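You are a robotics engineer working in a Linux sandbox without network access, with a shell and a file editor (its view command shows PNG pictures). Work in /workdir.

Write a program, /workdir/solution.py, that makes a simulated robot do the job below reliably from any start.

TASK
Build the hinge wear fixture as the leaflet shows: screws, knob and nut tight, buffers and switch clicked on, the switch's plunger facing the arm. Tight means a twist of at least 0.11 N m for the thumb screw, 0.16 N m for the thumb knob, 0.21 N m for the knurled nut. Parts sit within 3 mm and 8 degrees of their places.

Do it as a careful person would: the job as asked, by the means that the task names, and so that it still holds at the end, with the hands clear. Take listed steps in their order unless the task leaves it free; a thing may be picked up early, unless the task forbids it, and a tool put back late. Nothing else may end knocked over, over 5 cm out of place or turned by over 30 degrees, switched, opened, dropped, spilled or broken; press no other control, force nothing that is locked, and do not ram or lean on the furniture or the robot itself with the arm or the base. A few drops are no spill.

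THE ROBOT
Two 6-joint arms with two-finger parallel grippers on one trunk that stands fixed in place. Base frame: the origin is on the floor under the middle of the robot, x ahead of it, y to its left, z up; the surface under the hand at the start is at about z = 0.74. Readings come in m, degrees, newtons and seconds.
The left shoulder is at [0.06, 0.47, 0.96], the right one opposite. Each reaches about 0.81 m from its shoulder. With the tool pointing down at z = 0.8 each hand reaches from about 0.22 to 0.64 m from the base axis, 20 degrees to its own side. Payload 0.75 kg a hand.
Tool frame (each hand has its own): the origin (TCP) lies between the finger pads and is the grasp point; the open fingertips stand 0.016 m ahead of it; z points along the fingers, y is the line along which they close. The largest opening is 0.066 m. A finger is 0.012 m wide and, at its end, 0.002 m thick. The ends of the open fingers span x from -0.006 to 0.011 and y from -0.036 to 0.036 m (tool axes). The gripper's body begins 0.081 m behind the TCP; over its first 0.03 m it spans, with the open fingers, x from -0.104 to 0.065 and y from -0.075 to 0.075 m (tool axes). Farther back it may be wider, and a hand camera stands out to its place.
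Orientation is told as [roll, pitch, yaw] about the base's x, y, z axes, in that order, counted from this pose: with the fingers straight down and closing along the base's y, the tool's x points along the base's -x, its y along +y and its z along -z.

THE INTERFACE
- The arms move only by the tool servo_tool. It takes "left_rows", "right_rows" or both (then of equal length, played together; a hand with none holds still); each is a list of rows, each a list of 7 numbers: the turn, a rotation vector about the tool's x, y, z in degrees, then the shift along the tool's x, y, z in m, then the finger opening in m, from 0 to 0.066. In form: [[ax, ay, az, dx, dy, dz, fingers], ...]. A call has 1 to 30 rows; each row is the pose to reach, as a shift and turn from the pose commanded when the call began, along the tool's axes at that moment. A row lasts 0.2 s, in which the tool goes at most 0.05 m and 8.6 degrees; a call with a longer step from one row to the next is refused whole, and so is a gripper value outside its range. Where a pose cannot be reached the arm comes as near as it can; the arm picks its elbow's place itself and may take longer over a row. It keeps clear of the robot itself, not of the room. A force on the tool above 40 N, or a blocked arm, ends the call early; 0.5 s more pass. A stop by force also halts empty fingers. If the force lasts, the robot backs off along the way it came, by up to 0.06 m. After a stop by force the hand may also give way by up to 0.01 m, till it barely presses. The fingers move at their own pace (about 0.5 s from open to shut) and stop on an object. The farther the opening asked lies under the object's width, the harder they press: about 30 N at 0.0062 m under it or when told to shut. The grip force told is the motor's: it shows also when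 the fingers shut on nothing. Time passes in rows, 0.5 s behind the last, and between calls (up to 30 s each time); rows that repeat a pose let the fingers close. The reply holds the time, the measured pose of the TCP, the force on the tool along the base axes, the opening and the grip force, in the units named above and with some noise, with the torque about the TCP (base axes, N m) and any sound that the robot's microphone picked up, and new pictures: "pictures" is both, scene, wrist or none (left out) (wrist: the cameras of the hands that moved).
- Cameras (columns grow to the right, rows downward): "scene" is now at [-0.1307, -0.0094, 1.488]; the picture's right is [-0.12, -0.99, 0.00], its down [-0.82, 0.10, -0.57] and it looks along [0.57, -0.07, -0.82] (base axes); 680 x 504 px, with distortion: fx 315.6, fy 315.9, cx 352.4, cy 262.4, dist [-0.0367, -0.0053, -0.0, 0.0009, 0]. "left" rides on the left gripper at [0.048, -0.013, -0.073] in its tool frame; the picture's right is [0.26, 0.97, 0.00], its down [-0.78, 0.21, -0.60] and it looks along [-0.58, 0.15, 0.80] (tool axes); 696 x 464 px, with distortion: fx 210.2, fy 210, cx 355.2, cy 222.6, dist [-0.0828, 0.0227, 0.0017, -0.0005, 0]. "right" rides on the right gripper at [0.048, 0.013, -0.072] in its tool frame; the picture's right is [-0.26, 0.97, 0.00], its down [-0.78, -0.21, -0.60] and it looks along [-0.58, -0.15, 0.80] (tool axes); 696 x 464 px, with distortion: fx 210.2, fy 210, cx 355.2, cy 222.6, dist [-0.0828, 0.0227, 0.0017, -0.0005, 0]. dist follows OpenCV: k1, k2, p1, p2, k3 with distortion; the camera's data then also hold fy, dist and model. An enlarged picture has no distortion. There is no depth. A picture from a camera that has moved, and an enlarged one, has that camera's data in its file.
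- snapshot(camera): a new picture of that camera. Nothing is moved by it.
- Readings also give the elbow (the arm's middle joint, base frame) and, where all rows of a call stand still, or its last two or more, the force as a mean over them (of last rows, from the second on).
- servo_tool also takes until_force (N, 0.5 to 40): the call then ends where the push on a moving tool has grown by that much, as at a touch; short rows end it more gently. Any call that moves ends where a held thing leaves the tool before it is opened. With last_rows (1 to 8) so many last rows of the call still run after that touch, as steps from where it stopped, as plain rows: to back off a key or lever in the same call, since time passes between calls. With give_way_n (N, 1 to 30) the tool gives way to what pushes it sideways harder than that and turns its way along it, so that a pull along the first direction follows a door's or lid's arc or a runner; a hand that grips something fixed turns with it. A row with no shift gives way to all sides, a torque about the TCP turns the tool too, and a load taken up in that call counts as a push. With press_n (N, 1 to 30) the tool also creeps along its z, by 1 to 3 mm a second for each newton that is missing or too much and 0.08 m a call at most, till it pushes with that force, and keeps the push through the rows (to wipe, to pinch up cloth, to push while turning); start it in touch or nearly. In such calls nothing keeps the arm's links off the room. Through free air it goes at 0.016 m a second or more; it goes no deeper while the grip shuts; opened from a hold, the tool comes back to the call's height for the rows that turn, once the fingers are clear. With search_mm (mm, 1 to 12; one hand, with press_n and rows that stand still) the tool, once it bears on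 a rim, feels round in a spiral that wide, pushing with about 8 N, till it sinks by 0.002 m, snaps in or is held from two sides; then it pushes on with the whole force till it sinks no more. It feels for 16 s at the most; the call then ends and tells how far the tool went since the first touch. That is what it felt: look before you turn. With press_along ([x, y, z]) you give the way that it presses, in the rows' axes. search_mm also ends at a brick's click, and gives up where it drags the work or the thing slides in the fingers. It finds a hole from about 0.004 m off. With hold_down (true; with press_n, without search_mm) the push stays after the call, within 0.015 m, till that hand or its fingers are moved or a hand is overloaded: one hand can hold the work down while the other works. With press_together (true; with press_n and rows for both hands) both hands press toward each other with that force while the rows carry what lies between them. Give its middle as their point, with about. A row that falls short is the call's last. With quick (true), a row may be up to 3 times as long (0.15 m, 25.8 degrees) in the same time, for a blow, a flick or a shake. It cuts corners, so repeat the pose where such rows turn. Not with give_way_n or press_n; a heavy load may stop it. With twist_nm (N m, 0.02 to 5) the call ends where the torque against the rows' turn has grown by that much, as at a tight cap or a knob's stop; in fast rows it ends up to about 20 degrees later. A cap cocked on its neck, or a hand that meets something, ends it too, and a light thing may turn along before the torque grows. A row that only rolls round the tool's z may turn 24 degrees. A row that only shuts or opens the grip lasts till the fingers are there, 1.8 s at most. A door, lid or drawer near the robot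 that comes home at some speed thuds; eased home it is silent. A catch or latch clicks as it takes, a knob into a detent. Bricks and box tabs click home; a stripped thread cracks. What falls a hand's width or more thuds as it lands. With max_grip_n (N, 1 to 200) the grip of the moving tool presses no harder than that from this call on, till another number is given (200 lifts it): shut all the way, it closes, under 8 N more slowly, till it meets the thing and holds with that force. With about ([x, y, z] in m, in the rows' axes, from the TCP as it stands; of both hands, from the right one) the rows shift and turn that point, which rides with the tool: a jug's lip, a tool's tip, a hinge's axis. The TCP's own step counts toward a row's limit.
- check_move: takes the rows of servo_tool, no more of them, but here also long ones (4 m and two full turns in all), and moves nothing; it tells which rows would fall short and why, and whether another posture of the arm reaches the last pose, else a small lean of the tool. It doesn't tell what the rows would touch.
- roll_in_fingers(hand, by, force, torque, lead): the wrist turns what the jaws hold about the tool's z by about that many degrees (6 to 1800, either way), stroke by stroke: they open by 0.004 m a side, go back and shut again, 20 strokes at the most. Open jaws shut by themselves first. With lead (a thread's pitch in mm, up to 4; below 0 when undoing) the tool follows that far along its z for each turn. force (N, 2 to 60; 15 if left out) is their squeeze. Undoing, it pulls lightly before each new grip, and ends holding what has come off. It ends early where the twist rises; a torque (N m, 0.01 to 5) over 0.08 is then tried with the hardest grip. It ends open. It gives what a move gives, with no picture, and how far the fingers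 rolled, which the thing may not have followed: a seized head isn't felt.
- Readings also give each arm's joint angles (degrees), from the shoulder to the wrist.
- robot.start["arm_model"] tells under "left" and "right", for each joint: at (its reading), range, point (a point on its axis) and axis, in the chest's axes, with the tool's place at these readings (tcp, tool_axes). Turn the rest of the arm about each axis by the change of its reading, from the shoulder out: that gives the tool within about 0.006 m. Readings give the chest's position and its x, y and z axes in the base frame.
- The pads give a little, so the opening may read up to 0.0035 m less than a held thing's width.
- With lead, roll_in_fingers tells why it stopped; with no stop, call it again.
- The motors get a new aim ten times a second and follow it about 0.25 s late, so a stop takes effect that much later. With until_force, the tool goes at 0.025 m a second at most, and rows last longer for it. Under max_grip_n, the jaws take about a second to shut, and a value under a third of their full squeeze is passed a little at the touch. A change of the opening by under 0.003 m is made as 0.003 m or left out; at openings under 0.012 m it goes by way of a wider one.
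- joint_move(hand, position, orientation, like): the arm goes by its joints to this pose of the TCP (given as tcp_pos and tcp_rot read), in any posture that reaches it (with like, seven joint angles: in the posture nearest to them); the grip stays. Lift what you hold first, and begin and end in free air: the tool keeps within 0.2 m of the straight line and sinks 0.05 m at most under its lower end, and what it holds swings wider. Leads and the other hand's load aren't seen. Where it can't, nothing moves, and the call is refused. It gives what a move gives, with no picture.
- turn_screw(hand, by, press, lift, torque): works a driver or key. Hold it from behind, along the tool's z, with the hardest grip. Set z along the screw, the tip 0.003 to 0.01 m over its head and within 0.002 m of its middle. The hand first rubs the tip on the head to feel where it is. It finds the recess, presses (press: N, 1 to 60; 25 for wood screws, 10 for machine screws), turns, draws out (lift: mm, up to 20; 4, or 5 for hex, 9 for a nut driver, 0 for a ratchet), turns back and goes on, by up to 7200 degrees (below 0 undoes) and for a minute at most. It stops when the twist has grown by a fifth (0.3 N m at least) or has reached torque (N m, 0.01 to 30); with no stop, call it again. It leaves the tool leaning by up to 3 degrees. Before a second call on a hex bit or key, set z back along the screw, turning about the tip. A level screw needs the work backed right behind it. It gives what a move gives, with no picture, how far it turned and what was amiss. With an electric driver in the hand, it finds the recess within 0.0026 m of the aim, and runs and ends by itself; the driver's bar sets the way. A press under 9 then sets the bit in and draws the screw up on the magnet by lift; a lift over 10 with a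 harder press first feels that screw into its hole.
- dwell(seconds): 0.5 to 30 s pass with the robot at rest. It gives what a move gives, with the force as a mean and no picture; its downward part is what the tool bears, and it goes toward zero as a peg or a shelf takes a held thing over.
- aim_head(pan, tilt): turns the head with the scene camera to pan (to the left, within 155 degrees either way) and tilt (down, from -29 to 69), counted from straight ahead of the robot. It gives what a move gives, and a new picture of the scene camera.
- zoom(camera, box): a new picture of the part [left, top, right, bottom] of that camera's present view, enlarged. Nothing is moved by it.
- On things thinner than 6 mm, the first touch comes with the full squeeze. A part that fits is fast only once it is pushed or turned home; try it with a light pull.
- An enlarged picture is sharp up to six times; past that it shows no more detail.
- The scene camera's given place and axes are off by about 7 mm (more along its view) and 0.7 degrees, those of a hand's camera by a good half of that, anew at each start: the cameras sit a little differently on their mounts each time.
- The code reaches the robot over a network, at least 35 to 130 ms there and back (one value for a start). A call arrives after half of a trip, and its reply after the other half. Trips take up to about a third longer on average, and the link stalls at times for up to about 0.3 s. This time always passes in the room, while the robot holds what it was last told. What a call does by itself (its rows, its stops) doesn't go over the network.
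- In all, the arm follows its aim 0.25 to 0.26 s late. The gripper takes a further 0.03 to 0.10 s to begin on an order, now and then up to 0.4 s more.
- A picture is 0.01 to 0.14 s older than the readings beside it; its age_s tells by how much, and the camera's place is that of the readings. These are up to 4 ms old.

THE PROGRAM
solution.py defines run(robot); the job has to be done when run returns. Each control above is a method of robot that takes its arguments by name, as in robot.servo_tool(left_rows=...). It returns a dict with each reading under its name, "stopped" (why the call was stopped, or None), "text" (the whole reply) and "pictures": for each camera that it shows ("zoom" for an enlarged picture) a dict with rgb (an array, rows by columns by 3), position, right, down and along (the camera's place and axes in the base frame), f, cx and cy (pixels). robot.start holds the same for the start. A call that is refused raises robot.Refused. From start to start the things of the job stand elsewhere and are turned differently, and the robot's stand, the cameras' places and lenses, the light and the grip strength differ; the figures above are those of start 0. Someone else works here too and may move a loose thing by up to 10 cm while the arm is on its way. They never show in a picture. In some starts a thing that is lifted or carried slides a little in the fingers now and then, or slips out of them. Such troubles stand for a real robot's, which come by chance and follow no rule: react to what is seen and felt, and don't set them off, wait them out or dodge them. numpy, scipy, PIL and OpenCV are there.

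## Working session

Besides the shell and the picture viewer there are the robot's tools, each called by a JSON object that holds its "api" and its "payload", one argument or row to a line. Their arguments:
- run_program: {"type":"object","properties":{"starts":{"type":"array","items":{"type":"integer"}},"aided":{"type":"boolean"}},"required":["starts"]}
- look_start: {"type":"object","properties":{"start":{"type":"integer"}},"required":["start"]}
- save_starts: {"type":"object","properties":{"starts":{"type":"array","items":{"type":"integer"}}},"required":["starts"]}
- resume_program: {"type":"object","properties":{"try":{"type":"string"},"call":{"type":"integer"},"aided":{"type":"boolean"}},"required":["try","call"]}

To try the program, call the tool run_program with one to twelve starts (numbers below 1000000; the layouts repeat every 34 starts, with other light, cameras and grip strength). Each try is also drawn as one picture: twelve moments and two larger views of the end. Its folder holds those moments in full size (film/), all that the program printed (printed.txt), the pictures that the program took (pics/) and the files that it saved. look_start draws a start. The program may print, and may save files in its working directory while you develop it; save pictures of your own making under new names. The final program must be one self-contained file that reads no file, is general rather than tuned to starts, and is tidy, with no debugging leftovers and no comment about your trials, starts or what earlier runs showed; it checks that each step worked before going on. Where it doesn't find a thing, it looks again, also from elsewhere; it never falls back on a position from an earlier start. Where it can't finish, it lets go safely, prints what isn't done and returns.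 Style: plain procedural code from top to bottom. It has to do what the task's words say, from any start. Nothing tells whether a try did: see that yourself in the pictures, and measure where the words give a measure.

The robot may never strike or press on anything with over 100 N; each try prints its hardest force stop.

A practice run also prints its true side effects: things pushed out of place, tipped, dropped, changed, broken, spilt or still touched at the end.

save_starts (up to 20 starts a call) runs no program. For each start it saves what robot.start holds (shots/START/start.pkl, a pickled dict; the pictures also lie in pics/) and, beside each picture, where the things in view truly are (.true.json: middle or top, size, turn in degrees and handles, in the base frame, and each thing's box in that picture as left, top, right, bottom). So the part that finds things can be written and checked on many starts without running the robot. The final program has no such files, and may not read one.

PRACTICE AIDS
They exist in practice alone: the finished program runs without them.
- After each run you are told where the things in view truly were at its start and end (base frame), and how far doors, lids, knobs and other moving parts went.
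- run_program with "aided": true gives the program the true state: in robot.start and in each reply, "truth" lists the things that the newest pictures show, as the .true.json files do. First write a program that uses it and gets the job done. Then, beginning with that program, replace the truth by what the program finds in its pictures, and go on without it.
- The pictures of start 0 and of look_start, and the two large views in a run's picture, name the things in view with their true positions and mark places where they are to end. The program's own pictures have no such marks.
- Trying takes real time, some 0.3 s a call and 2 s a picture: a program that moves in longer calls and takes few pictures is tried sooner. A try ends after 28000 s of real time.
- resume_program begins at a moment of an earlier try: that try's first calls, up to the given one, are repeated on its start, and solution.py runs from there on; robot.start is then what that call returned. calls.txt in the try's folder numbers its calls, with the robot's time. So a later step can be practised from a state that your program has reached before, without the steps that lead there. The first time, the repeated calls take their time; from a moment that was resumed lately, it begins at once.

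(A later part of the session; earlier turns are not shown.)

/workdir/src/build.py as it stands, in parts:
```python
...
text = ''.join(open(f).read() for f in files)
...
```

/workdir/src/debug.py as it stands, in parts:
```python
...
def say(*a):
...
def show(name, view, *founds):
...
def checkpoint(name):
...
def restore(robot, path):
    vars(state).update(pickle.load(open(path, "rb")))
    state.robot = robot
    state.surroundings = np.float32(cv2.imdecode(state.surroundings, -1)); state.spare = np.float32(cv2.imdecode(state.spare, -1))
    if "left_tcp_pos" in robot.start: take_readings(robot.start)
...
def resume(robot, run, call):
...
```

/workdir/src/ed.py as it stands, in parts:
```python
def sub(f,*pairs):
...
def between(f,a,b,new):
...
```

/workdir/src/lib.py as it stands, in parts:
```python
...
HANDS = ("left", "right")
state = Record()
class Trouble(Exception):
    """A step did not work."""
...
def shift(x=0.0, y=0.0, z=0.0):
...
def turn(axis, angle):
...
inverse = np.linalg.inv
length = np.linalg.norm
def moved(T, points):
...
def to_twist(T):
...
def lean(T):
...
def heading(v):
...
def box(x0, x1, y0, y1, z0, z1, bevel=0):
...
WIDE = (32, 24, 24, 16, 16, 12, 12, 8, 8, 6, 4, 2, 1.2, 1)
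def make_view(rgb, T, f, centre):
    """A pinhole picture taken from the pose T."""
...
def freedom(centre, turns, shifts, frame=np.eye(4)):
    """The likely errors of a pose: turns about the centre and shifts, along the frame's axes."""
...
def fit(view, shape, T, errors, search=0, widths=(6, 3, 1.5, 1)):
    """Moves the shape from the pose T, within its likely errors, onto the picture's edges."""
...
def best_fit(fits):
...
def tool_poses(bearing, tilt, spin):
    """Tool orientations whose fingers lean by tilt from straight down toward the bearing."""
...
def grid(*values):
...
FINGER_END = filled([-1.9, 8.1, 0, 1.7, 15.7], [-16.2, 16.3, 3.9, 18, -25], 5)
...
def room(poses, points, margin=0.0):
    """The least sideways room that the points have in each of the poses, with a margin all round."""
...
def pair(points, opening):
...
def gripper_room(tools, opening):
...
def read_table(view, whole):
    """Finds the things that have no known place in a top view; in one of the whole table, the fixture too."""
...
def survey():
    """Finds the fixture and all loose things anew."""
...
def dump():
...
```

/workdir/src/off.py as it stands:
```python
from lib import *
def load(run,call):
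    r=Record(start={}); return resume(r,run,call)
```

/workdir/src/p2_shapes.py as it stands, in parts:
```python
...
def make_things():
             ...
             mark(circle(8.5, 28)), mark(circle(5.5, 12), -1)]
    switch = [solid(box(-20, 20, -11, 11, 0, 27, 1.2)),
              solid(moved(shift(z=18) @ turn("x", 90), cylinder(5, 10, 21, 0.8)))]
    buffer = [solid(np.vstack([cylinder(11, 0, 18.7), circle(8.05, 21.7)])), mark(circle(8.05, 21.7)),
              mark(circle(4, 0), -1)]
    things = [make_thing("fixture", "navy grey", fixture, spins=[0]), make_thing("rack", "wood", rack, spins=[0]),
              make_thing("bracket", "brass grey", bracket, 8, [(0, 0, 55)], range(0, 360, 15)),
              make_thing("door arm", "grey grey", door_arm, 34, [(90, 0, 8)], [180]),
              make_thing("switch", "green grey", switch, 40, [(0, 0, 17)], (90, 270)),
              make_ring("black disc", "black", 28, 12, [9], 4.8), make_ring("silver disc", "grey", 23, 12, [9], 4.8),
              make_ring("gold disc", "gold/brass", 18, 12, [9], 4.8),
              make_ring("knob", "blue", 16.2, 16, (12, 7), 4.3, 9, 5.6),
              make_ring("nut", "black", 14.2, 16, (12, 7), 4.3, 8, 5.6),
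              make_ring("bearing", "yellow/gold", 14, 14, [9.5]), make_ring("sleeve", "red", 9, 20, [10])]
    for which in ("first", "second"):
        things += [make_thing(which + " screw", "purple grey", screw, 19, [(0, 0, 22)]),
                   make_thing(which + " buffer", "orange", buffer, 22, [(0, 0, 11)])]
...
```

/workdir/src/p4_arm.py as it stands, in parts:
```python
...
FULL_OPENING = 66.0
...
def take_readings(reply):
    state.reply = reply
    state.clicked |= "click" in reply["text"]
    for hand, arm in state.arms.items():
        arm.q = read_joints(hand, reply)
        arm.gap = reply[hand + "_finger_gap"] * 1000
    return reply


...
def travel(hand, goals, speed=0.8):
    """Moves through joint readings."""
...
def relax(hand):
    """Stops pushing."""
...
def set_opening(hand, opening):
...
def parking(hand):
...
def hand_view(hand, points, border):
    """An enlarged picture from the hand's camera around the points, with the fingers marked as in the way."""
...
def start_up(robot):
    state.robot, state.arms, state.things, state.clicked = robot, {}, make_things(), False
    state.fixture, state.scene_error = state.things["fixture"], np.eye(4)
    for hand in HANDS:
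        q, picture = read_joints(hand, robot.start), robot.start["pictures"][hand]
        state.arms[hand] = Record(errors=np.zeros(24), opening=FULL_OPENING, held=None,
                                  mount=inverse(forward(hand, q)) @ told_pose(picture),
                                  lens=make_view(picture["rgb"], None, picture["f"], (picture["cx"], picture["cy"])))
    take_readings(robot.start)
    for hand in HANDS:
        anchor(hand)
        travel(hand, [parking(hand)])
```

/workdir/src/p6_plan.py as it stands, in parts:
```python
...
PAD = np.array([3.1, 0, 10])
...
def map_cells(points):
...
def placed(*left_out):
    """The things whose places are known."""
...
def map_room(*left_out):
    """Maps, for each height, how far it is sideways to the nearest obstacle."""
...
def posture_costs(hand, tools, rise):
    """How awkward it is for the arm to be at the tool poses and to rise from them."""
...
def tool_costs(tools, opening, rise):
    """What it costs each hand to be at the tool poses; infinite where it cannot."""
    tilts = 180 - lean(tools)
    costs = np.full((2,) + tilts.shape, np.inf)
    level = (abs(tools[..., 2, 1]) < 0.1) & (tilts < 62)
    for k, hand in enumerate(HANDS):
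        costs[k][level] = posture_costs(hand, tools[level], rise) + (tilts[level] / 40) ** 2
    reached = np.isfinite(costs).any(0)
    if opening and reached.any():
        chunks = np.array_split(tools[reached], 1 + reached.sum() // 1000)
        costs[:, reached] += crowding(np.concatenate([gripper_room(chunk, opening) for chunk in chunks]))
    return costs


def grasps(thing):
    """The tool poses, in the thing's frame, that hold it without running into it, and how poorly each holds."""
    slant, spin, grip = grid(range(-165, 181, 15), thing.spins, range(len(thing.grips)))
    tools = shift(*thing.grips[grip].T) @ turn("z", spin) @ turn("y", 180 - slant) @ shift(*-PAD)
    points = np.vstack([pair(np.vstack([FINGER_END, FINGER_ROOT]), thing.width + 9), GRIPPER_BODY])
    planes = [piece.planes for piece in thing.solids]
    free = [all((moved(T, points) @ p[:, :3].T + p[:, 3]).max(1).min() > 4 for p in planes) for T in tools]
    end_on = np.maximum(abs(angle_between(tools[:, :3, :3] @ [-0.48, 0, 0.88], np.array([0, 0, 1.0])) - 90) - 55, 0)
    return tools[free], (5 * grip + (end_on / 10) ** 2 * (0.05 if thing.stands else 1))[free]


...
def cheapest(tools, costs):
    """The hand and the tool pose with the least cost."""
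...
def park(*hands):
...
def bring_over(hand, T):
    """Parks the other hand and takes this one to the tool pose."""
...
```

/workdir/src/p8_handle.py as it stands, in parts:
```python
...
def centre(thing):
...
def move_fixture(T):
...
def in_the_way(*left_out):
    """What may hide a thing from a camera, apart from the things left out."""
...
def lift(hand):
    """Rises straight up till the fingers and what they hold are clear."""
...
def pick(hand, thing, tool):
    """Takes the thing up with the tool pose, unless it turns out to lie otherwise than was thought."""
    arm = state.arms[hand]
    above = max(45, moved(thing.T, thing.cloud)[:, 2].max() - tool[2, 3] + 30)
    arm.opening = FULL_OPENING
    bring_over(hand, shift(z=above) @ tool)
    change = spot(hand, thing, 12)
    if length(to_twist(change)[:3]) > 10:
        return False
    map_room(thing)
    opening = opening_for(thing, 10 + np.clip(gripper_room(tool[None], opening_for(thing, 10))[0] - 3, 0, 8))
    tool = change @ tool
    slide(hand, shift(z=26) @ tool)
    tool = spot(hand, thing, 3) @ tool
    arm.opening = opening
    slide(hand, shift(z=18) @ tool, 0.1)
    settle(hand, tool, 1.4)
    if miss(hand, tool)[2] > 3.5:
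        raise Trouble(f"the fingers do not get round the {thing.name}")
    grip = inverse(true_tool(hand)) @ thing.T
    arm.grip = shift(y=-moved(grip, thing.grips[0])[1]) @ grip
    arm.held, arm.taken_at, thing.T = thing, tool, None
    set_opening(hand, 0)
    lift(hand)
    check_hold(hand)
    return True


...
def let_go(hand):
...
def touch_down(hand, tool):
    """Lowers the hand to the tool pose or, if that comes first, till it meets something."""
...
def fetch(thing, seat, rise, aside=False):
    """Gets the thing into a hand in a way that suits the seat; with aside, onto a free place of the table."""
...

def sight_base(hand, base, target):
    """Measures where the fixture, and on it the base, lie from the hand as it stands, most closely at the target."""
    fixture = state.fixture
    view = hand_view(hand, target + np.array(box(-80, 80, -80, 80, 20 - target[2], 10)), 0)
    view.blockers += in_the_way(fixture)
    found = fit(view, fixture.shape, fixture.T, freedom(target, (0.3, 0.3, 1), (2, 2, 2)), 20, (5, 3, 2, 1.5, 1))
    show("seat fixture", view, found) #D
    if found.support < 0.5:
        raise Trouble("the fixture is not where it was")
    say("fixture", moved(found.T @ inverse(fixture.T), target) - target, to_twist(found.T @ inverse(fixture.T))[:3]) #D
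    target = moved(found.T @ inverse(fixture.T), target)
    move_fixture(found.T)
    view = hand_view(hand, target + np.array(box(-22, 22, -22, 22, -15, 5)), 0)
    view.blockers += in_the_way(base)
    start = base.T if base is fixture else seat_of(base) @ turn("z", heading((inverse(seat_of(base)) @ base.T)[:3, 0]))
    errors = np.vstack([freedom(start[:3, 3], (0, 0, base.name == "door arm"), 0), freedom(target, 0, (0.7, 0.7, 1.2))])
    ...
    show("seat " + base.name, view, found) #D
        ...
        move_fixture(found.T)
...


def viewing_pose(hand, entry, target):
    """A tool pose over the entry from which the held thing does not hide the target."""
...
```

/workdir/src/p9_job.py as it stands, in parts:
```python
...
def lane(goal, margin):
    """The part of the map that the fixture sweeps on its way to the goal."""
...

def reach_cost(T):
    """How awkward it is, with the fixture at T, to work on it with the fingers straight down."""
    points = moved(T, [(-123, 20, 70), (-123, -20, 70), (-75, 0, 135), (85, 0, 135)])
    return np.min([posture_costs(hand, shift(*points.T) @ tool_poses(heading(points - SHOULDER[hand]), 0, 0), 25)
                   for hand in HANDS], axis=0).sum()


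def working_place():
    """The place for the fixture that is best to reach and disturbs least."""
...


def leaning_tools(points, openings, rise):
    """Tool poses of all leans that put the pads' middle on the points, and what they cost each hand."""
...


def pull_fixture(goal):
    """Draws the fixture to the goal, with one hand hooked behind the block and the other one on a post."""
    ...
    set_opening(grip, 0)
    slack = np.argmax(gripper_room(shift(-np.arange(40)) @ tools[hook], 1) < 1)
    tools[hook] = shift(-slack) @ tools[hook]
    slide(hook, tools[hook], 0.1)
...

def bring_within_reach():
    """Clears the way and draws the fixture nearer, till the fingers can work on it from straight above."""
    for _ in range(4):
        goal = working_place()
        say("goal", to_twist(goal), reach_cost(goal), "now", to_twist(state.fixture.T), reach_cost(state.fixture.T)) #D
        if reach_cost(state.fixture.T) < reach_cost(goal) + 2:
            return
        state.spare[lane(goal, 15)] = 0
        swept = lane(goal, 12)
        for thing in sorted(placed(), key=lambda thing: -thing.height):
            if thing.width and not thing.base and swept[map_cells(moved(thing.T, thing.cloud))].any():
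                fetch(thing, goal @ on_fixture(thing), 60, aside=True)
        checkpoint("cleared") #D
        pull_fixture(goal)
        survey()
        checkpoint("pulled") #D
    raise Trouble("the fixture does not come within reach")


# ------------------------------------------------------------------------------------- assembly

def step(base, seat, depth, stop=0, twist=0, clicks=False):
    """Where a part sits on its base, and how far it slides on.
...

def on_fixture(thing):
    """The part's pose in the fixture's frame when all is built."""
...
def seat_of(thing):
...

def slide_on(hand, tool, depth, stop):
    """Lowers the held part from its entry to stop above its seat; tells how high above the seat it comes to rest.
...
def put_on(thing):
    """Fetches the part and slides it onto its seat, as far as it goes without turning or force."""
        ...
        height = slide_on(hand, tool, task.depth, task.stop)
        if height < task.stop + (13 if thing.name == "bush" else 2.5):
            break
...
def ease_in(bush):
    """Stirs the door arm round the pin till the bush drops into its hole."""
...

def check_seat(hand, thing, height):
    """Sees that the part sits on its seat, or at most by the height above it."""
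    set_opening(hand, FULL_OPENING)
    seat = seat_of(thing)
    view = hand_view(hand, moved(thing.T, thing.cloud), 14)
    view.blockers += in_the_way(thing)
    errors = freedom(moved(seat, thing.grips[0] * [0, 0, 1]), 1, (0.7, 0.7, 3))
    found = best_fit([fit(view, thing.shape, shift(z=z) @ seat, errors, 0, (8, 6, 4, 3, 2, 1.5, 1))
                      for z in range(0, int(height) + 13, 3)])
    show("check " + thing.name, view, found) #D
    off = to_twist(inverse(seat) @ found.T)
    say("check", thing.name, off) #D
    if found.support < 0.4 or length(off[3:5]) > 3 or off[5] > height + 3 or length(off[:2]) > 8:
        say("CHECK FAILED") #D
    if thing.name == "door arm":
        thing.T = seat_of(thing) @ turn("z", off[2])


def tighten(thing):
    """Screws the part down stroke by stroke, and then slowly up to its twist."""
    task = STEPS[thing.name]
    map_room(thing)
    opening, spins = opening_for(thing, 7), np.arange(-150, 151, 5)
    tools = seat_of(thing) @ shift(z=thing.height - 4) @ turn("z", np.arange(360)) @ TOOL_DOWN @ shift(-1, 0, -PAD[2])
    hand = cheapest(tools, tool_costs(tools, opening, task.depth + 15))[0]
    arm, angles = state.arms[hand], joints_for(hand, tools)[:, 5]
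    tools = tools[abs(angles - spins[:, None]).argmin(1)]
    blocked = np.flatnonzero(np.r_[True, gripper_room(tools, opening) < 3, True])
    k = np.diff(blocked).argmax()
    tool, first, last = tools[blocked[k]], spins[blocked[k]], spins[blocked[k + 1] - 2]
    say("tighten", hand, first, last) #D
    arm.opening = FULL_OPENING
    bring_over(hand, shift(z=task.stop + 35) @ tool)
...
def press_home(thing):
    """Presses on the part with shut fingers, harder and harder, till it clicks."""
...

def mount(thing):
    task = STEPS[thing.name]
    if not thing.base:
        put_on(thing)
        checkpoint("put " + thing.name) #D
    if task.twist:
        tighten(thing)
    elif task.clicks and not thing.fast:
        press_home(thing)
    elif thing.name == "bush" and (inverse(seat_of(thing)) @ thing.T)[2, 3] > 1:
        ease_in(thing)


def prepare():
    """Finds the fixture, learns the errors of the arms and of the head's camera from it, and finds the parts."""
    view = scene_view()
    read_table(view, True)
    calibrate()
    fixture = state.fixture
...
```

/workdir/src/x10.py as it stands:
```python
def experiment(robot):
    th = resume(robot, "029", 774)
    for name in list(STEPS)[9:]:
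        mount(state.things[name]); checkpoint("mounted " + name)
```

```bash
cd /workdir/src; cat ed.py build.py; python - <<'E'
from ed import *
sub('p6_plan.py','grid(range(-165, 181, 15), thing.spins','grid([*range(-165, 181, 15), -20, 20], thing.spins')
sub('p2_shapes.py','switch, 40, [(0, 0, 17)]','switch, 40, [(0, 2, 19)]')
between('p9_job.py','def reach_cost(T):','def working_place','''def reach_cost(T):
    """How awkward it is, with the fixture at T, to work on it from above."""
    points = moved(T, [(-123, 20, 70), (-123, -20, 70), (-75, 0, 135), (85, 0, 135), (20, 54, 70)])
    tools = shift(*points.T) @ tool_poses(0, [0, 0, 0, 0, 15], 0)
    return np.minimum(np.min([posture_costs(hand, tools, 25) for hand in HANDS], axis=0), [99, 99, 99, 99, 9]).sum()


''')
E
sed -n 10,32p p9_job.py; cat > svc.py <<'E'
from sv0 import *
for n in N:
    state.things=make_things(); state.fixture=state.things['fixture']; state.report=[]
    v=make_view(*pickle.load(open(f'/workdir/dev/top{n}.pkl','rb'))); read_table(v,True)
    pickle.dump(({k:t.T for k,t in state.things.items()},state.spare,state.surroundings),open(f'/workdir/dev/lay{n}.pkl','wb'))
E
python build.py x10.py; setsid nohup python svc.py > /tmp/svc.txt 2>&1 &
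```

```text
def sub(f,*pairs):
    s=open(f).read()
    for a,b in zip(pairs[::2],pairs[1::2]):
        assert a in s,(f,a)
        s=s.replace(a,b)
    open(f,'w').write(s)
def between(f,a,b,new):
    s=open(f).read(); i=s.index(a); j=s.index(b,i) if b else len(s); open(f,'w').write(s[:i]+new+s[j:])
import sys, glob, re, os
os.chdir('/workdir/src')
final = len(sys.argv) > 1 and sys.argv[1] == 'final'
files = sorted(glob.glob('p[0-9]*.py'))
text = ''.join(open(f).read() for f in files)
if final:
    text = ''.join(re.sub(r'#F ', '', l) for l in text.splitlines(True) if not l.rstrip().endswith('#D'))
    open('/workdir/solution.py', 'w').write(text.rstrip() + '\n')
else:
    text += '\n\n' + open('debug.py').read()
    open('/workdir/src/lib.py', 'w').write(text)
    if len(sys.argv) > 1:
        text += open(sys.argv[1]).read() + '''

def run(robot):
    try:
        experiment(Counted(robot))
    except Exception:
        import traceback; say(traceback.format_exc()); print(traceback.format_exc()[-600:])
    finally:
        say("end"); dump()
'''
        open('/workdir/solution.py', 'w').write(text)
    """The part of the map that the fixture sweeps on its way to the goal."""
    area = paint(np.ones(MAP_SIZE[::-1], np.uint8), np.vstack([footprint(state.fixture.T), footprint(goal)]), 0)
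    return cv2.distanceTransform(area, cv2.DIST_L2, 3) <= margin


def reach_cost(T):
    """How awkward it is, with the fixture at T, to work on it from above."""
    points = moved(T, [(-123, 20, 70), (-123, -20, 70), (-75, 0, 135), (85, 0, 135), (20, 54, 70)])
    tools = shift(*points.T) @ tool_poses(0, [0, 0, 0, 0, 15], 0)
    return np.minimum(np.min([posture_costs(hand, tools, 25) for hand in HANDS], axis=0), [99, 99, 99, 99, 9]).sum()


def working_place():
    """The place for the fixture that is best to reach and disturbs least."""
    start, options = state.fixture.T, []
    square = turn("z", 90 * np.sign(heading(start[:3, 0])))
    for goal in shift(*grid(range(400, 521, 10), range(-100, 101, 10))) @ square:
        cost = reach_cost(goal) + abs(goal[0, 3] - start[0, 3]) / 60 + abs(goal[1, 3] - start[1, 3]) / 25
        if np.isfinite(cost) and state.spare[map_cells(moved(goal, box(-155, 155, -75, 75, 0, 0)))].min() > 5:
            options.append((cost, goal))
    for _, goal in sorted(options, key=lambda option: option[0]):
        rack = state.things["rack"]
        if rack.T is None or not lane(goal, 10)[map_cells(moved(rack.T, rack.cloud))].any():
```

```bash
cd /workdir; grep -h "checkpoint" runs/02[2-6]*/say.txt | head -20; grep -l "checkpoint prepared" runs/*/say.txt
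```

```text
[69|113s] checkpoint prepared 69
[86|138s] checkpoint cleared 86
[121|75s] checkpoint pulled 121
[149|129s] checkpoint fetched bracket 149
[164|155s] checkpoint on bracket 164
[168|160s] checkpoint put bracket 168
[168|160s] checkpoint mounted bracket 168
[182|178s] checkpoint fetched first screw 182
[225|247s] checkpoint on first screw 225
[229|252s] checkpoint put first screw 229
    mount(state.things[name]); checkpoint("mounted " + name)
runs/023_start0/say.txt
```

```bash
cd /workdir; grep -h "check " runs/02[6-9]*/say.txt runs/030*/say.txt | cut -c1-120; grep -h "truth" runs/030*/say.txt | tail -1; cat /tmp/svc.txt; ls dev/lay*
```

```text
[168|160s] view 16 168 check bracket 0.95/626
[168|160s] check bracket [-0.23 -0.68  0.33  0.97  0.83  1.36]
[229|252s] view 29 229 check first screw 0.66/199
[229|252s] check first screw [0.19 0.12 0.09 1.08 0.3  4.26]
[277|250s] view 2 277 check first screw 0.64/199
[277|250s] check first screw [-0.1   0.64  0.14 -0.73 -3.66  2.84]
[337|187s] view 2 337 check first screw 0.51/185
[337|187s] check first screw [-0.67  0.8   0.1  -0.43 -1.77 -1.09]
[363|220s] view 9 363 check second screw 0.94/260
[363|220s] check second screw [-0.09  0.02  0.16 -1.05  1.55  5.14]
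[466|390s] view 11 466 check second screw 0.61/187
[466|390s] check second screw [ 0.15  0.11 -0.03 -1.36  1.96 -1.05]
[494|437s] view 18 494 check thrust washer 0.97/106
[494|437s] check thrust washer [ 0.27  0.15  0.02 -0.55  0.17 -0.31]
[572|539s] view 37 572 check bearing 0.98/143
[572|539s] check bearing [ 0.19 -0.16 -0.04  0.04  1.12 -1.95]
[616|598s] view 44 616 check door arm 0.98/420
[616|598s] check door arm [ 0.65 -0.12 -0.04 -0.55  0.96 -0.08]
[660|630s] view 7 660 check bush 0.95/183
[660|630s] check bush [ 0.37  1.84  0.01 -0.19 -0.43 12.25]
[673|671s] view 8 673 check bush 0.99/126
[673|671s] check bush [ 0.08  0.29  0.01 -0.57 -0.78  2.24]
[706|716s] view 15 706 check sleeve 0.99/145
[706|716s] check sleeve [ 0.16 -0.66 -0.04  0.27 -0.06  0.69]
[748|804s] view 22 748 check top washer 0.88/177
[748|804s] check top washer [ 0.29 -0.74  0.04 -0.77 -0.23  0.22]
[774|841s] view 29 774 check knob 0.94/300
[774|841s] check knob [-0.74  0.23 -0.08  0.24  0.14  9.86]
[840|579s] view 2 840 check knob 0.92/282
[840|579s] check knob [ 0.17 -0.92  0.1  -0.04 -0.63  0.06]
[872|623s] view 9 872 check black disc 1.00/527
[872|623s] check black disc [-0.12 -0.32 -0.02  0.53  0.44  0.12]
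[899|665s] view 16 899 check silver disc 0.99/315
[899|665s] check silver disc [-0.13  0.18 -0.24  0.17  0.85  0.63]
[933|719s] view 23 933 check gold disc 0.99/354
[933|719s] check gold disc [-0.05 -0.62  0.05 -0.27  0.66  1.31]
[966|775s] view 30 966 check nut 0.87/324
[966|775s] check nut [-0.45  0.43 -0.03  0.42  0.58  8.24]
[1069|1322s] view 32 1069 check nut 0.95/280
[1069|1322s] check nut [ 1.04 -0.26  0.05  0.43 -0.3   0.86]
[1069|1322s] truth [('pin bracket', [40, 125], 82, 0), ('thrust washe', [45, 49], 47, 0), ('thrust beari', [49, 63], 56, 0), ('door arm', [63, 128], 96, 0), ('flanged bush', [64, 83], 74, 0), ('spacer sleev', [83, 103], 93, 0), ('top washer', [103, 107], 105, 0), ('black load d', [75, 87], 81, 0), ('silver load ', [87, 99], 93, 0), ('gold load di', [99, 111], 105, 0), ('thumb screw', [33, 61], 47, 0), ('thumb screw', [33, 61], 47, 0), ('thumb knob', [108, 124], 116, 0), ('knurled nut', [111, 127], 119, 0)]
bash: line 351: setsid: command not foundls: cannot access 'dev/lay*': No such file or directory
```

```bash
cd /workdir/src; nohup python svc.py > /tmp/svc.txt 2>&1 &
cd /workdir; grep "view.*check.*screw" runs/02[6-9]*/say.txt | cut -c1-120; cat vw.py; python vw.py 028 2 0.7 2 11
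```

```text
runs/026_start0/say.txt:[229|252s] view 29 229 check first screw 0.66/199
runs/027_start0/say.txt:[277|250s] view 2 277 check first screw 0.64/199
runs/028_start0/say.txt:[337|187s] view 2 337 check first screw 0.51/185
runs/028_start0/say.txt:[363|220s] view 9 363 check second screw 0.94/260
runs/028_start0/say.txt:[466|390s] view 11 466 check second screw 0.61/187
import sys,pickle,cv2,numpy as np,glob
# vw.py rundir cols scale ids(1-5,7)
d=glob.glob('/workdir/runs/'+sys.argv[1]+'*')[-1]; V=pickle.load(open(d+'/views.pkl','rb')); cols=int(sys.argv[2]); sc=float(sys.argv[3]); ids=[]
for a in sys.argv[4].split(','):
    b=[int(x) for x in a.split('-')]; ids+=range(b[0],b[-1]+1)
ims=[]
for i in ids:
    if i not in V: continue
    m=cv2.resize(cv2.imdecode(V[i],1),None,fx=sc,fy=sc,interpolation=cv2.INTER_AREA); cv2.putText(m,str(i),(3,m.shape[0]-5),0,0.6,(0,255,255),2); ims.append(m)
w=max(m.shape[1] for m in ims);h=max(m.shape[0] for m in ims); W=np.zeros((h*((len(ims)+cols-1)//cols),w*cols,3),np.uint8)
for i,m in enumerate(ims): W[i//cols*h:i//cols*h+m.shape[0],i%cols*w:i%cols*w+m.shape[1]]=m
cv2.imwrite('/tmp/m.png',W)
```

View /tmp/m.png

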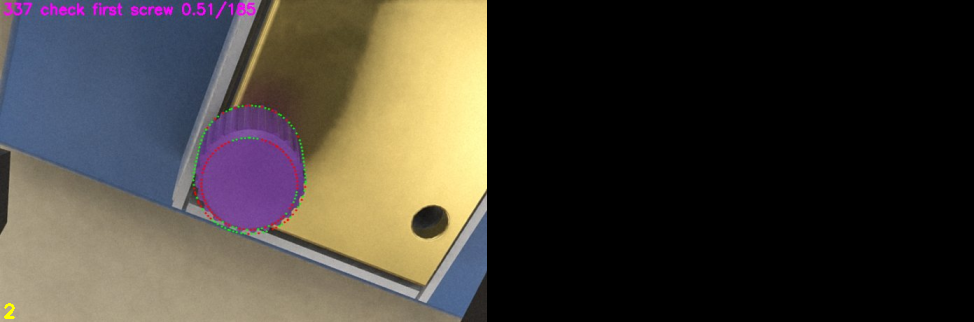

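```bash
cd /workdir/src; python - <<'E'
from ed import *
sub('p8_handle.py','arm.held, arm.taken_at, thing.T = thing, tool, None','arm.held, arm.taken_at, thing.T, thing.base = thing, tool, None, None')
between('p8_handle.py','def sight_base(hand, base, target):','def viewing_pose','''def sight_fixture(hand, target):
    """Measures where the fixture lies from the hand as it stands, most closely at the target, which moves with it."""
    fixture = state.fixture
    view = hand_view(hand, target + np.array(box(-80, 80, -80, 80, 20 - target[2], 10)), 0)
    view.blockers += in_the_way(fixture)
    found = fit(view, fixture.shape, fixture.T, freedom(target, (0.3, 0.3, 1), (2, 2, 2)), 20, (5, 3, 2, 1.5, 1))
    if found.support < 0.75:
        pushed = fit(view, fixture.shape, fixture.T, freedom(target, (0.3, 0.3, 4), (8, 8, 2)), 50, WIDE[3:])
        found = pushed if pushed.support > found.support + 0.1 else found
    show("seat fixture", view, found) #D
    if found.support < 0.5:
        raise Trouble("the fixture is not where it was")
    say("fixture", moved(found.T @ inverse(fixture.T), target) - target, to_twist(found.T @ inverse(fixture.T))[:3]) #D
    target = moved(found.T @ inverse(fixture.T), target)
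    move_fixture(found.T)
    return target


def sight_base(hand, base, target):
    """Measures the fixture, and then more closely the part of it that takes the next one."""
    target = sight_fixture(hand, target)
    view = hand_view(hand, target + np.array(box(-22, 22, -22, 22, -15, 5)), 0)
    view.blockers += in_the_way(base)
    start = base.T
    if base.base:
        start = seat_of(base) @ turn("z", heading((inverse(seat_of(base)) @ base.T)[:3, 0]))
    errors = np.vstack([freedom(start[:3, 3], (0, 0, base.name == "door arm"), 0), freedom(target, 0, (0.7, 0.7, 1.2))])
    found = fit(view, base.shape, start, errors, 0, (12, 8, 6, 4, 3, 2, 1.5, 1))
    show("seat " + base.name, view, found) #D
    say("base", moved(found.T @ inverse(start), target) - target) #D
    if found.support > 0.5 and base.base:
        base.T = found.T
    elif found.support > 0.5:
        move_fixture(found.T)


''')
sub('p6_plan.py','''    return costs


def grasps''','''    return costs + state.chance.uniform(0, state.setbacks, costs.shape)


def grasps''')
sub('p4_arm.py','''    state.fixture, state.scene_error = state.things["fixture"], np.eye(4)
''','''    state.fixture, state.scene_error = state.things["fixture"], np.eye(4)
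    state.chance, state.setbacks = np.random.default_rng(0), 0
''')
sub('debug.py','''    state.robot = robot
    state.surr''','''    state.robot = robot; state.setbacks = 0; state.chance = getattr(state, "chance", np.random.default_rng(0))
    state.surr''')
between('p9_job.py','def leaning_tools','def pull_fixture','''def leaning_tools(points, opening, rise, distance=0):
    """Tool poses of all leans with the pads' middle that far short of the points, and what they cost each hand."""
    k, bearing, tilt, spin = grid(range(len(points)), range(-90, 91, 15), range(0, 61, 10), (0, 180))
    tools = shift(*np.array(points)[k].T) @ tool_poses(bearing, tilt, spin) @ shift(*-PAD - [0, 0, distance])
    return tools, tool_costs(tools, opening, rise)


''')
between('p9_job.py','def bring_within_reach','# ------------------------------------------------------------------------------------- assembly','''def bring_within_reach():
    """Clears the way and draws the fixture nearer, till the fingers can work on it from above."""
    for _ in range(8):
        goal = working_place()
        say("goal", to_twist(goal), reach_cost(goal), "now", to_twist(state.fixture.T), reach_cost(state.fixture.T)) #D
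        if reach_cost(state.fixture.T) < reach_cost(goal) + 3:
            return
        state.spare[lane(goal, 15)] = 0
        swept = lane(goal, 10)
        in_lane = [thing for thing in placed()
                   if thing.width and not thing.base and swept[map_cells(moved(thing.T, thing.cloud))].any()]
        for thing in sorted(in_lane, key=lambda thing: -thing.height):
            fetch(thing, goal @ on_fixture(thing), 60, aside=True)
        if not in_lane:
            pull_fixture(goal)
        survey()
        checkpoint("cleared" if in_lane else "pulled") #D
    raise Trouble("the fixture does not come within reach")


''')
between('p9_job.py','def step(base','def on_fixture','''def step(base, seat, depth, stop=0, twist=0, clicks=False, hang=2.5):
    """Where a part sits on its base, how far it slides on, and how much higher it may hang at first.

    At the stop above its seat, a thread takes it, to be tightened to the twist in N m, or a catch that clicks.
    """
    return Record(base=base, seat=shift(*seat), depth=depth, stop=stop, twist=twist, clicks=clicks, hang=hang)


STEPS = {"bracket": step("fixture", (-75, 0, 40), 3),
         "first screw": step("bracket", (-48, 20, -7), 12, 5.5, 0.11),
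         "second screw": step("bracket", (-48, -20, -7), 12, 5.5, 0.11),
         "thrust washer": step("bracket", (0, 0, 5), 80),
         "bearing": step("bracket", (0, 0, 9), 76),
         "door arm": step("bracket", (0, 0, 23), 62),
         "bush": step("bracket", (0, 0, 24), 61, hang=13),
         "sleeve": step("bracket", (0, 0, 43), 42),
         "top washer": step("bracket", (0, 0, 63), 22),
         "knob": step("bracket", (0, 0, 67.5), 17.5, 7.5, 0.16),
         "black disc": step("door arm", (160, 0, 12), 53),
         "silver disc": step("door arm", (160, 0, 24), 41),
         "gold disc": step("door arm", (160, 0, 36), 29),
         "nut": step("door arm", (160, 0, 48), 17, 7.5, 0.21),
         "switch": step("fixture", (20, 52, 48.6), 6.3, 2, clicks=True),
         "first buffer": step("fixture", (128.1, 50, 55.2), 11.8, 5, clicks=True),
         "second buffer": step("fixture", (128.1, -50, 55.2), 11.8, 5, clicks=True)}


''')
sub('p9_job.py','if height < task.stop + (13 if thing.name == "bush" else 2.5):','if height < task.stop + task.hang:')
between('p9_job.py','def check_seat','def tighten','''def check_seat(hand, thing, height):
    """Sees that the part sits on its seat, or at most by the height above it; in doubt, from other sides too."""
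    looks = []
    while len(looks) < 3:
        if looks:
            map_room()
            tools, costs = leaning_tools([moved(thing.T, [0, 0, thing.height])], FULL_OPENING, 10, 45)
            hand, tool = cheapest(tools, costs + state.chance.uniform(0, 12, costs.shape))
            bring_over(hand, tool)
        set_opening(hand, FULL_OPENING)
        sight_fixture(hand, centre(thing))
        seat = seat_of(thing)
        view = hand_view(hand, moved(thing.T, thing.cloud), 14)
        view.blockers += in_the_way(thing)
        errors = freedom(moved(seat, thing.grips[0] * [0, 0, 1]), 1, (0.7, 0.7, 3))
        found = best_fit([fit(view, thing.shape, shift(z=z) @ seat, errors, 0, (8, 6, 4, 3, 2, 1.5, 1))
                          for z in range(0, int(height) + 13, 3)])
        show("check " + thing.name, view, found) #D
        off = to_twist(inverse(seat) @ found.T)
        say("check", thing.name, off) #D
        if found.support > 0.45 and length(off[3:5]) < 3 and off[5] < height + 3 and length(off[:2]) < 8:
            thing.T = thing.T @ turn("z", off[2] * (thing.name == "door arm"))
            return
        looks.append(found)
    if best_fit(looks).support > 0.55:
        thing.T = best_fit(looks).T
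    else:
        thing.T = thing.base = None
    raise Trouble(f"the {thing.name} does not sit on its seat")


''')
sub('p9_job.py','''def slide_on(''','''def raised(thing):
    """How high the part is above its seat."""
    return (inverse(seat_of(thing)) @ thing.T)[2, 3]


def slide_on(''')
between('p9_job.py','def mount(thing):','def prepare','''def mount(thing):
    task = STEPS[thing.name]
    if not thing.base or raised(thing) > task.stop + task.hang + 2:
        put_on(thing)
        checkpoint("put " + thing.name) #D
    if task.twist:
        tighten(thing)
    elif task.clicks and not thing.fast:
        press_home(thing)
    elif raised(thing) > 1 and thing.name == "bush":
        ease_in(thing)
    elif raised(thing) > 2.5:
        put_on(thing)


# -------------------------------------------------------------------------------------- the job

''')
open('p9_job.py','a').write('''

def clear_hands():
    """Sets down what a hand still holds where it came from, lets go and parks the arms."""
    for hand, arm in state.arms.items():
        if state.room is None:
            travel(hand, [parking(hand)])
        elif arm.held and abs(arm.gap - arm.held.width + 1.5) < 3.5:
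            lift(hand)
            bring_over(hand, shift(z=40) @ arm.taken_at)
            touch_down(hand, arm.taken_at)
            let_go(hand)
        elif length(arm.q - parking(hand)) > 5:
            arm.held = None
            relax(hand)
            set_opening(hand, arm.opening or arm.gap + 9)
            lift(hand)
    park(*HANDS)


def persist(action, *things):
    """Does the action. After a setback it clears the hands, looks at everything anew and tries another way."""
    for state.setbacks in range(7):
        try:
            if state.setbacks:
                clear_hands()
            if state.setbacks and action is not prepare:
                survey()
                bring_within_reach()
            action(*things)
            return
        except (Trouble, state.robot.Refused, ValueError, np.linalg.LinAlgError) as trouble:
            print("Setback:", trouble)
            say("SETBACK", trouble); checkpoint("setback") #D
            if not isinstance(trouble, Trouble): import traceback; say(traceback.format_exc()) #D
    raise Trouble("too many setbacks")


def run(robot):
    start_up(robot)
    to_do = list(STEPS)
    try:
        persist(prepare)
        checkpoint("prepared") #D
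        persist(bring_within_reach)
        while to_do:
            persist(mount, state.things[to_do[0]])
            checkpoint("mounted " + to_do[0]) #D
            to_do.pop(0)
    except Trouble:
        print("Not done:", ", ".join(to_do))
    clear_hands()
''')
sub('p4_arm.py','state.chance, state.setbacks = np.random.default_rng(0), 0','state.chance, state.setbacks, state.room = np.random.default_rng(0), 0, None')
sub('build.py',"text += open(sys.argv[1]).read() + '''","text = text.replace('def run(robot):', 'def whole(robot):') + open(sys.argv[1]).read() + '''")
E
cat > x11.py <<'E'
def experiment(robot):
    th = resume(robot, "023", 69)
    bring_within_reach()
    for name in list(STEPS)[14:]:
        mount(state.things[name]); checkpoint("mounted " + name)
E
python build.py x11.py; ls ../dev/lay*; cat /tmp/svc.txt
```

```text
../dev/lay0.pkl
../dev/lay1.pkl
```

{"api": "resume_program", "payload": {
  "try": "023_start0",
  "call": 69,
  "aided": true
}}

```text
start 0: the program ran to its end; ended at 378 s after 126 calls; force stops 0; side effects: none; picture: runs/031_start0/film.png
truly, at the start (base frame, m): hinge fixture middle [0.505, 0.0, 0.775], turned -90.0 degrees; pin bracket middle [0.723, 0.274, 0.782], turned 116.0 degrees; thrust washer middle [0.37, 0.395, 0.758], turned -90.0 degrees; thrust bearing middle [0.426, 0.203, 0.755], turned -131.0 degrees; door arm middle [0.347, 0.059, 0.772], turned -68.0 degrees; flanged bush middle [0.31, 0.323, 0.749], turned -44.0 degrees; spacer sleeve middle [0.36, 0.469, 0.75], turned 175.0 degrees; top washer middle [0.37, 0.335, 0.758], turned -90.0 degrees; black load disc middle [0.499, -0.228, 0.746], turned -46.0 degrees; silver load disc middle [0.471, -0.461, 0.746], turned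 -124.0 degrees; gold load disc middle [0.32, -0.371, 0.746], turned 136.0 degrees; thumb screw middle [0.498, 0.379, 0.749], turned 20.0 degrees; thumb screw middle [0.301, 0.249, 0.749], turned -125.0 degrees; thumb knob middle [0.316, 0.196, 0.748], turned 75.0 degrees; knurled nut middle [0.319, -0.123, 0.748], turned -90.0 degrees; count switch middle [0.444, -0.362, 0.753], turned 4.0 degrees
truly, at the end (base frame, m): hinge fixture middle [0.432, -0.003, 0.775], turned -95.0 degrees; pin bracket middle [0.723, 0.274, 0.782], turned 116.0 degrees; thrust washer middle [0.37, 0.395, 0.758], turned -90.0 degrees; thrust bearing middle [0.426, 0.203, 0.755], turned -131.0 degrees; door arm middle [0.575, -0.343, 0.772], turned 90.0 degrees; flanged bush middle [0.31, 0.323, 0.749], turned -44.0 degrees; spacer sleeve middle [0.36, 0.469, 0.75], turned 175.0 degrees; top washer middle [0.37, 0.335, 0.758], turned -90.0 degrees; black load disc middle [0.499, -0.228, 0.746], turned -46.0 degrees; silver load disc middle [0.471, -0.461, 0.746], turned -124.0 degrees; gold load disc middle [0.32, -0.371, 0.746], turned 136.0 degrees; thumb screw middle [0.498, 0.379, 0.749], turned 20.0 degrees; thumb screw middle [0.301, 0.249, 0.749], turned -125.0 degrees; thumb knob middle [0.316, 0.196, 0.748], turned 75.0 degrees; knurled nut middle [0.319, -0.123, 0.748], turned -90.0 degrees; count switch middle [0.478, -0.027, 0.8], turned -95.0 degrees
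Traceback (most recent call last):
  File "solution.py", line 2000, in run
    experiment(Counted(robot))
    ~~~~~~~~~~^^^^^^^^^^^^^^^^
  File "solution.py", line 1995, in experiment
    mount(state.things[name]); checkpoint("mounted " + name)
    ~~~~~^^^^^^^^^^^^^^^^^^^^
  File "solution.py", line 1813, in mount
    press_home(thing)
    ~~~~~~~~~~^^^^^^^
  File "solution.py", line 1802, in press_home
    raise Trouble(f"the {thing.name} does not click")
<run_path>.Trouble: the switch does not click
```

```bash
cd /workdir; python lg.py 031 | cut -c1-900; grep -c . runs/031*/say.txt; grep "view" runs/031*/say.txt | tail -14 | cut -c1-80
```

```text
[69] goal [0. 0. -90. 430. 0. 0.] 0.0 now [0. 0. -89.8 510.0 2.3 0.] 207.2
[69] route door arm right [580. -425. 0.] tilt 15.0 15.0 grip [90. 0. 8.] costs [0.1 0.1 8.1] | v1 spot 0.99/412 | spot [-0.8 1.1 0.6] [-0. -0. 0.0] at [351.5 62.2 33.1] 0.0 | v2 spot 1.00/419 | spot [0.3 -1.2 0.3] [0. -0. -0.0] at [351.8 61.0 33.5] 0.0 | settle [-0.5 0.8 -0.4] | v3 hold 0.94/403 | hold gap 33.6 turn [-0.1 -0.6 0.0] shift [-0.4 -0.2 -0.1] | v4 hold 0.95/395 | hold gap 33.6 turn [-0.1 0.0 0.0] shift [0.0 0.0 -0.0]
[85] touch down [0.6 0.3 0.5]
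[87] route second buffer right [320. -180. 0.] tilt 0.0 0.0 grip [0. 0. 11.] costs [0. 0. 6.0] | v5 spot 0.93/164 | spot [-0.0 -0.1 -0.1] [0. -0. -0.] at [339.4 -169.9 10.6] 0.0 | v6 spot 0.91/230 | spot [0.0 0.2 -0.0] [-0. -0. 0.] at [339.5 -169.7 10.6] 0.0 | settle [0.3 0.2 0.6] | v7 hold 0.89/198 | hold gap 21.1 turn [-0.0 -0.0 0.1] shift [-0.5 -0.2 -0.6] | v8 hold 0.88/197 | hold gap 21.1 turn [-0. 0.0 0.0] shift [-0. -0. 0.]
[102] touch down [0.2 1.0 -0.3] | view 9 table; missing [] weak [] odd [] | checkpoint cleared 114
[114] goal [0. 0. -90. 430. 0. 0.] 0.0 now [-0. -0. -89.8 510.0 2.3 -0.] 207.2 | v10 seat 0.95/340 | fixture [0.1 0.6 -0.0] [0.4 0.0 -0.0] | v11 seat 0.82/214 | base [-0.3 -0.5 1.2] | settle [-0.3 0.2 0.0] | pull right 0.4 101.3 [125. -49.9 54.] [-0.3 0.2 0.0] [-80.4 -2.2 -0.] | v12 seat 0.98/233 | fixture [0.3 -0.2 -2.4] [-0.3 -0.1 -0.1] | v13 seat 1.00/44 | base [-0.4 0. -1.0] | settle [0.5 -2.0 1.4]
[126] settle [0.7 -0.1 1.3] | pull left 30.3 -89.9 [-129.7 52. 34.0] [0.7 -0.1 1.3] [-79.9 -2.5 -0.] | pulled right 0 [-2.3 0.5 -3.2] [-10. 0. 0.] [19.8, 9.2, -8.4] | left 0 [-3.4 -3.0 -0.9] [-9.7 0.0 -3.] [19.4, -5.0, -2.4] | right 0 [-4.1 2.7 -3.3] [-9.2 0. 0.] [18.4, 11.2, -7.8] | left 0 [-0.2 -0.7 0.4] [-9.7 0.0 -3.] [19.1, -4.7, -2.2] | right 0 [-4.2 3.3 -3.1] [-8.5 -0.2 0.] [18.3, 10.4, -7.4]
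[131] pulled left 0 [1.5 0.7 2.4] [-9.7 0.0 -3.] [19.4, -4.5, -1.6] | right 0 [-4.6 3.8 -2.9] [-7.6 -0.7 0.] [18.5, 11.3, -7.6] | left 0 [3.4 1.9 4.1] [-10. 0.0 -3.6] [17.8, -4.8, -0.4] | right 0 [-3.4 3.2 -2.9] [-7.3 -0.8 0.] [16.7, 11.9, -8.6] | left 0 [4.8 2.8 5.5] [-11.1 0.0 -5.2] [18.6, -4.2, 0.5] | right 0 [-1.9 2.4 -2.5] [-7.3 -0.8 0.] [17.1, 11.7, -8.5] | left 0 [7.1 3.8 5.9] [-13.6 -0.4 -6.9] [19.8, -3.7, 2.7]
[135] pulled right 0 [-1.7 1.2 -2.4] [-7.3 -0.8 0.] [16.3, 11.0, -8.0] | left 0 [6.6 4.7 4.7] [-15.8 -1.5 -8.0] [20.5, -1.9, 3.4] | right 0 [-1.9 1.2 -2.5] [-7.3 -0.8 0.] [11.0, 6.6, -5.0] | left 0 [6.2 4.9 4.5] [-17.7 -2.6 -8.9] [8.6, 7.5, 11.5] | view 14 table; missing [] weak [] odd [] | checkpoint pulled 153
[153] goal [0. 0. -90. 430. 0. 0.] 0.0 now [-0. -0. -94.4 437.4 -0.9 0.] 0.0
[153] route switch right final tilt 20.0 20.0 grip [0. 2. 19.] costs [0.2 0.2 0.] | v15 spot 0.95/272 | spot [0.5 0.0 -1.8] [0. 0. 0.9] at [450.5 -358.7 11.7] 0.0 | v16 spot 0.95/250 | spot [0.3 0.1 0.7] [-0. -0. -0.1] at [450.9 -358.5 12.4] 0.0 | settle [-0.0 0.1 0.9] | v17 hold 0.88/409 | hold gap 38.9 turn [-0.2 -0.4 -0.0] shift [0.0 -0.1 0.0] | checkpoint fetched switch 162 | v18 hold 0.92/411 | hold gap 38.9 turn [-0. 0.1 0.0] shift [0.0 -0.0 0.]
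[166] v19 seat 0.90/283 | fixture [-0.1 -0.0 0.1] [0.0 -0.0 0.0] | v20 seat 0.85/286 | base [0.2 0.0 0.1] | settle [-0.0 -0.6 -0.7] | down 1.3 [0.0 -0.6 1.5] | checkpoint on switch 171 | v21 seat 0.88/282 | fixture [-0.4 -0.0 -0.4] [0.0 0.0 -0.0] | v22 check 0.96/165 | check switch [-1.0 0.0 -0.3 -0.4 0.1 -2.0] | checkpoint put switch 176 | v23 spot 0.98/191 | spot [0.6 0.3 -1.8] [-0.1 -0.0 -0.3] at [483.0 -24.2 60.0] 0.0
[180] settle [0.7 -0.3 -0.1] | [-0.5 -0.1 -0.6] | press 4 [0.5 0.8 -0.1] [7.6, 10.2, 8.8] False | 8 [-0.0 0.8 -0.5] [7.3, 8.9, 10.9] False | 12 [-0.3 0.9 -0.9] [5.1, 5.1, 16.7] False | TEXT heard: snap | press 16 [0.3 0.7 -1.3] [-1.4, -2.7, 16.7] False | 20 [0.4 0.7 -1.3] [-4.6, -7.7, 21.9] False | 24 [0.7 0.6 -1.3] [5.9, 5.5, 25.8] False | 28 [0.8 0.5 -1.4] [1.2, 0.3, 30.1] False | 32 [0.8 0.5 -1.4] [-1.2, -2.7, 32.0] False
[194] v24 seat 0.91/309 | fixture [0.2 0.0 0.1] [-0.0 -0.0 0.0] | v25 check 0.98/153 | check switch [-1.1 -0.0 -0.1 -0.0 -0.1 -3.4] | Traceback (most recent call last):
<run_path>.Trouble: the switch does not click | end
112
[121|176s] view 12 121 seat fixture 0.98/233
[122|177s] view 13 122 seat fixture 1.00/44
[153|245s] view 14 table; missing [] weak [] odd []
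[155|260s] view 15 155 spot switch 0.95/272
[157|262s] view 16 157 spot switch 0.95/250
[162|267s] view 17 162 hold switch 0.88/409
[165|274s] view 18 165 hold switch 0.92/411
[166|274s] view 19 166 seat fixture 0.90/283
[167|275s] view 20 167 seat fixture 0.85/286
[175|284s] view 21 175 seat fixture 0.88/282
[176|285s] view 22 176 check switch 0.96/165
[178|287s] view 23 178 spot switch 0.98/191
[194|305s] view 24 194 seat fixture 0.91/309
[195|306s] view 25 195 check switch 0.98/153
```

```bash
cd /workdir/src; python - <<'E'
from ed import *
sub('p4_arm.py','state.clicked |= "click" in reply["text"]','state.clicked |= any(sound in reply["text"] for sound in ("snap", "click"))')
sub('p9_job.py','step("fixture", (20, 52, 48.6), 6.3, 2, clicks=True)','step("fixture", (20, 52, 46.7), 8.2, 1.5, clicks=True)',
'''    slack = np.argmax(gripper_room(shift(-np.arange(40)) @ tools[hook], 1) < 1)
''','''    map_room()
    slack = np.argmax(room(shift(-np.arange(40)) @ tools[hook], pair(FINGER_END, 1)) < 1)
''')
E
cat > x11.py <<'E'
def experiment(robot):
    th = resume(robot, "031", 176)
    for name in list(STEPS)[14:]:
        mount(state.things[name]); checkpoint("mounted " + name)
E
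python build.py x11.py; ls ../dev/lay*; cat /tmp/svc.txt; cat > t.py <<'E'
from off import *
th=load('031',114)
fixture=state.fixture; map_room()
spots=[(-122, y, 27) for y in range(36, 60, 2)]
choices,costs=leaning_tools(moved(fixture.T, spots),1,50)
c=costs[0]+(choices @ np.r_[PAD, 1])[:, 0] / 4
for k in np.argsort(c)[:5]:
    t=choices[k]; print(c[k], moved(inverse(fixture.T)@t,PAD), 180-lean(t), heading(t[:3,2]), room(shift(-np.arange(20))@t,pair(FINGER_END,1)), gripper_room(shift(-np.arange(20))@t,1))
E
python t.py
```

```text
../dev/lay0.pkl
../dev/lay1.pkl
../dev/lay12.pkl
../dev/lay13.pkl
../dev/lay17.pkl
../dev/lay18.pkl
../dev/lay2.pkl
../dev/lay3.pkl
../dev/lay4.pkl
../dev/lay5.pkl
../dev/lay7.pkl
../dev/lay8.pkl
141.97890874089367 [-122.   52.   27.] 30.0 -90.0 [8. 7. 6. 5. 4. 3. 2. 1. 0. 0. 0. 0. 0. 0. 0. 0. 0. 0. 0. 0.] [8. 7. 6. 5. 4. 3. 2. 1. 0. 0. 0. 0. 0. 0. 0. 0. 0. 0. 0. 0.]
142.25668906309534 [-122.   50.   27.] 30.0 -90.0 [6. 5. 4. 3. 2. 1. 0. 0. 0. 0. 0. 0. 0. 0. 0. 0. 0. 0. 0. 0.] [6. 5. 4. 3. 2. 1. 0. 0. 0. 0. 0. 0. 0. 0. 0. 0. 0. 0. 0. 0.]
142.4626611453917 [-122.   54.   27.] 40.0 -90.0 [10.  9.  8.  7.  6.  5.  4.  3.  2.  1.  0.  0.  0.  0.  0.  0.  0.  0.  0.  0.] [10.  9.  8.  7.  6.  5.  4.  3.  2.  1.  0.  0.  0.  0.  0.  0.  0.  0.  0.  0.]
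142.47282576321513 [-122.   54.   27.] 40.0 -90.0 [10.  9.  8.  7.  6.  5.  4.  3.  2.  1.  0.  0.  0.  0.  0.  0.  0.  0.  0.  0.] [10.  9.  8.  7.  6.  5.  4.  3.  2.  1.  0.  0.  0.  0.  0.  0.  0.  0.  0.  0.]
142.47890619646975 [-122.   54.   27.] 30.0 -90.0 [10.  9.  8.  7.  6.  5.  4.  3.  2.  1.  0.  0.  0.  0.  0.  0.  0.  0.  0.  0.] [8. 8. 8. 7. 6. 5. 4. 3. 2. 1. 0. 0. 0. 0. 0. 0. 0. 0. 0. 0.]
```

{"api": "resume_program", "payload": {
  "try": "031_start0",
  "call": 176,
  "aided": true
}}

```text
start 0: the program ran to its end; ended at 502 s after 101 calls; force stops 0; side effects: none; picture: runs/032_start0/film.png
truly, at the start (base frame, m): hinge fixture middle [0.505, 0.0, 0.775], turned -90.0 degrees; pin bracket middle [0.723, 0.274, 0.782], turned 116.0 degrees; thrust washer middle [0.37, 0.395, 0.758], turned -90.0 degrees; thrust bearing middle [0.426, 0.203, 0.755], turned -131.0 degrees; door arm middle [0.347, 0.059, 0.772], turned -68.0 degrees; flanged bush middle [0.31, 0.323, 0.749], turned -44.0 degrees; spacer sleeve middle [0.36, 0.469, 0.75], turned 175.0 degrees; top washer middle [0.37, 0.335, 0.758], turned -90.0 degrees; black load disc middle [0.499, -0.228, 0.746], turned -46.0 degrees; silver load disc middle [0.471, -0.461, 0.746], turned -124.0 degrees; gold load disc middle [0.32, -0.371, 0.746], turned 136.0 degrees; thumb screw middle [0.498, 0.379, 0.749], turned 20.0 degrees; thumb screw middle [0.301, 0.249, 0.749], turned -125.0 degrees; thumb knob middle [0.316, 0.196, 0.748], turned 75.0 degrees; knurled nut middle [0.319, -0.123, 0.748], turned -90.0 degrees; count switch middle [0.444, -0.362, 0.753], turned 4.0 degrees
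truly, at the end (base frame, m): hinge fixture middle [0.432, -0.003, 0.775], turned -95.0 degrees; pin bracket middle [0.723, 0.274, 0.782], turned 116.0 degrees; thrust washer middle [0.37, 0.395, 0.758], turned -90.0 degrees; thrust bearing middle [0.426, 0.203, 0.755], turned -131.0 degrees; door arm middle [0.575, -0.343, 0.772], turned 90.0 degrees; flanged bush middle [0.31, 0.323, 0.749], turned -44.0 degrees; spacer sleeve middle [0.36, 0.469, 0.75], turned 175.0 degrees; top washer middle [0.37, 0.335, 0.758], turned -90.0 degrees; black load disc middle [0.499, -0.228, 0.746], turned -46.0 degrees; silver load disc middle [0.471, -0.461, 0.746], turned -124.0 degrees; gold load disc middle [0.32, -0.371, 0.746], turned 136.0 degrees; thumb screw middle [0.498, 0.379, 0.749], turned 20.0 degrees; thumb screw middle [0.301, 0.249, 0.749], turned -125.0 degrees; thumb knob middle [0.316, 0.196, 0.748], turned 75.0 degrees; knurled nut middle [0.319, -0.123, 0.748], turned -90.0 degrees; count switch middle [0.478, -0.027, 0.8], turned -95.0 degrees
```

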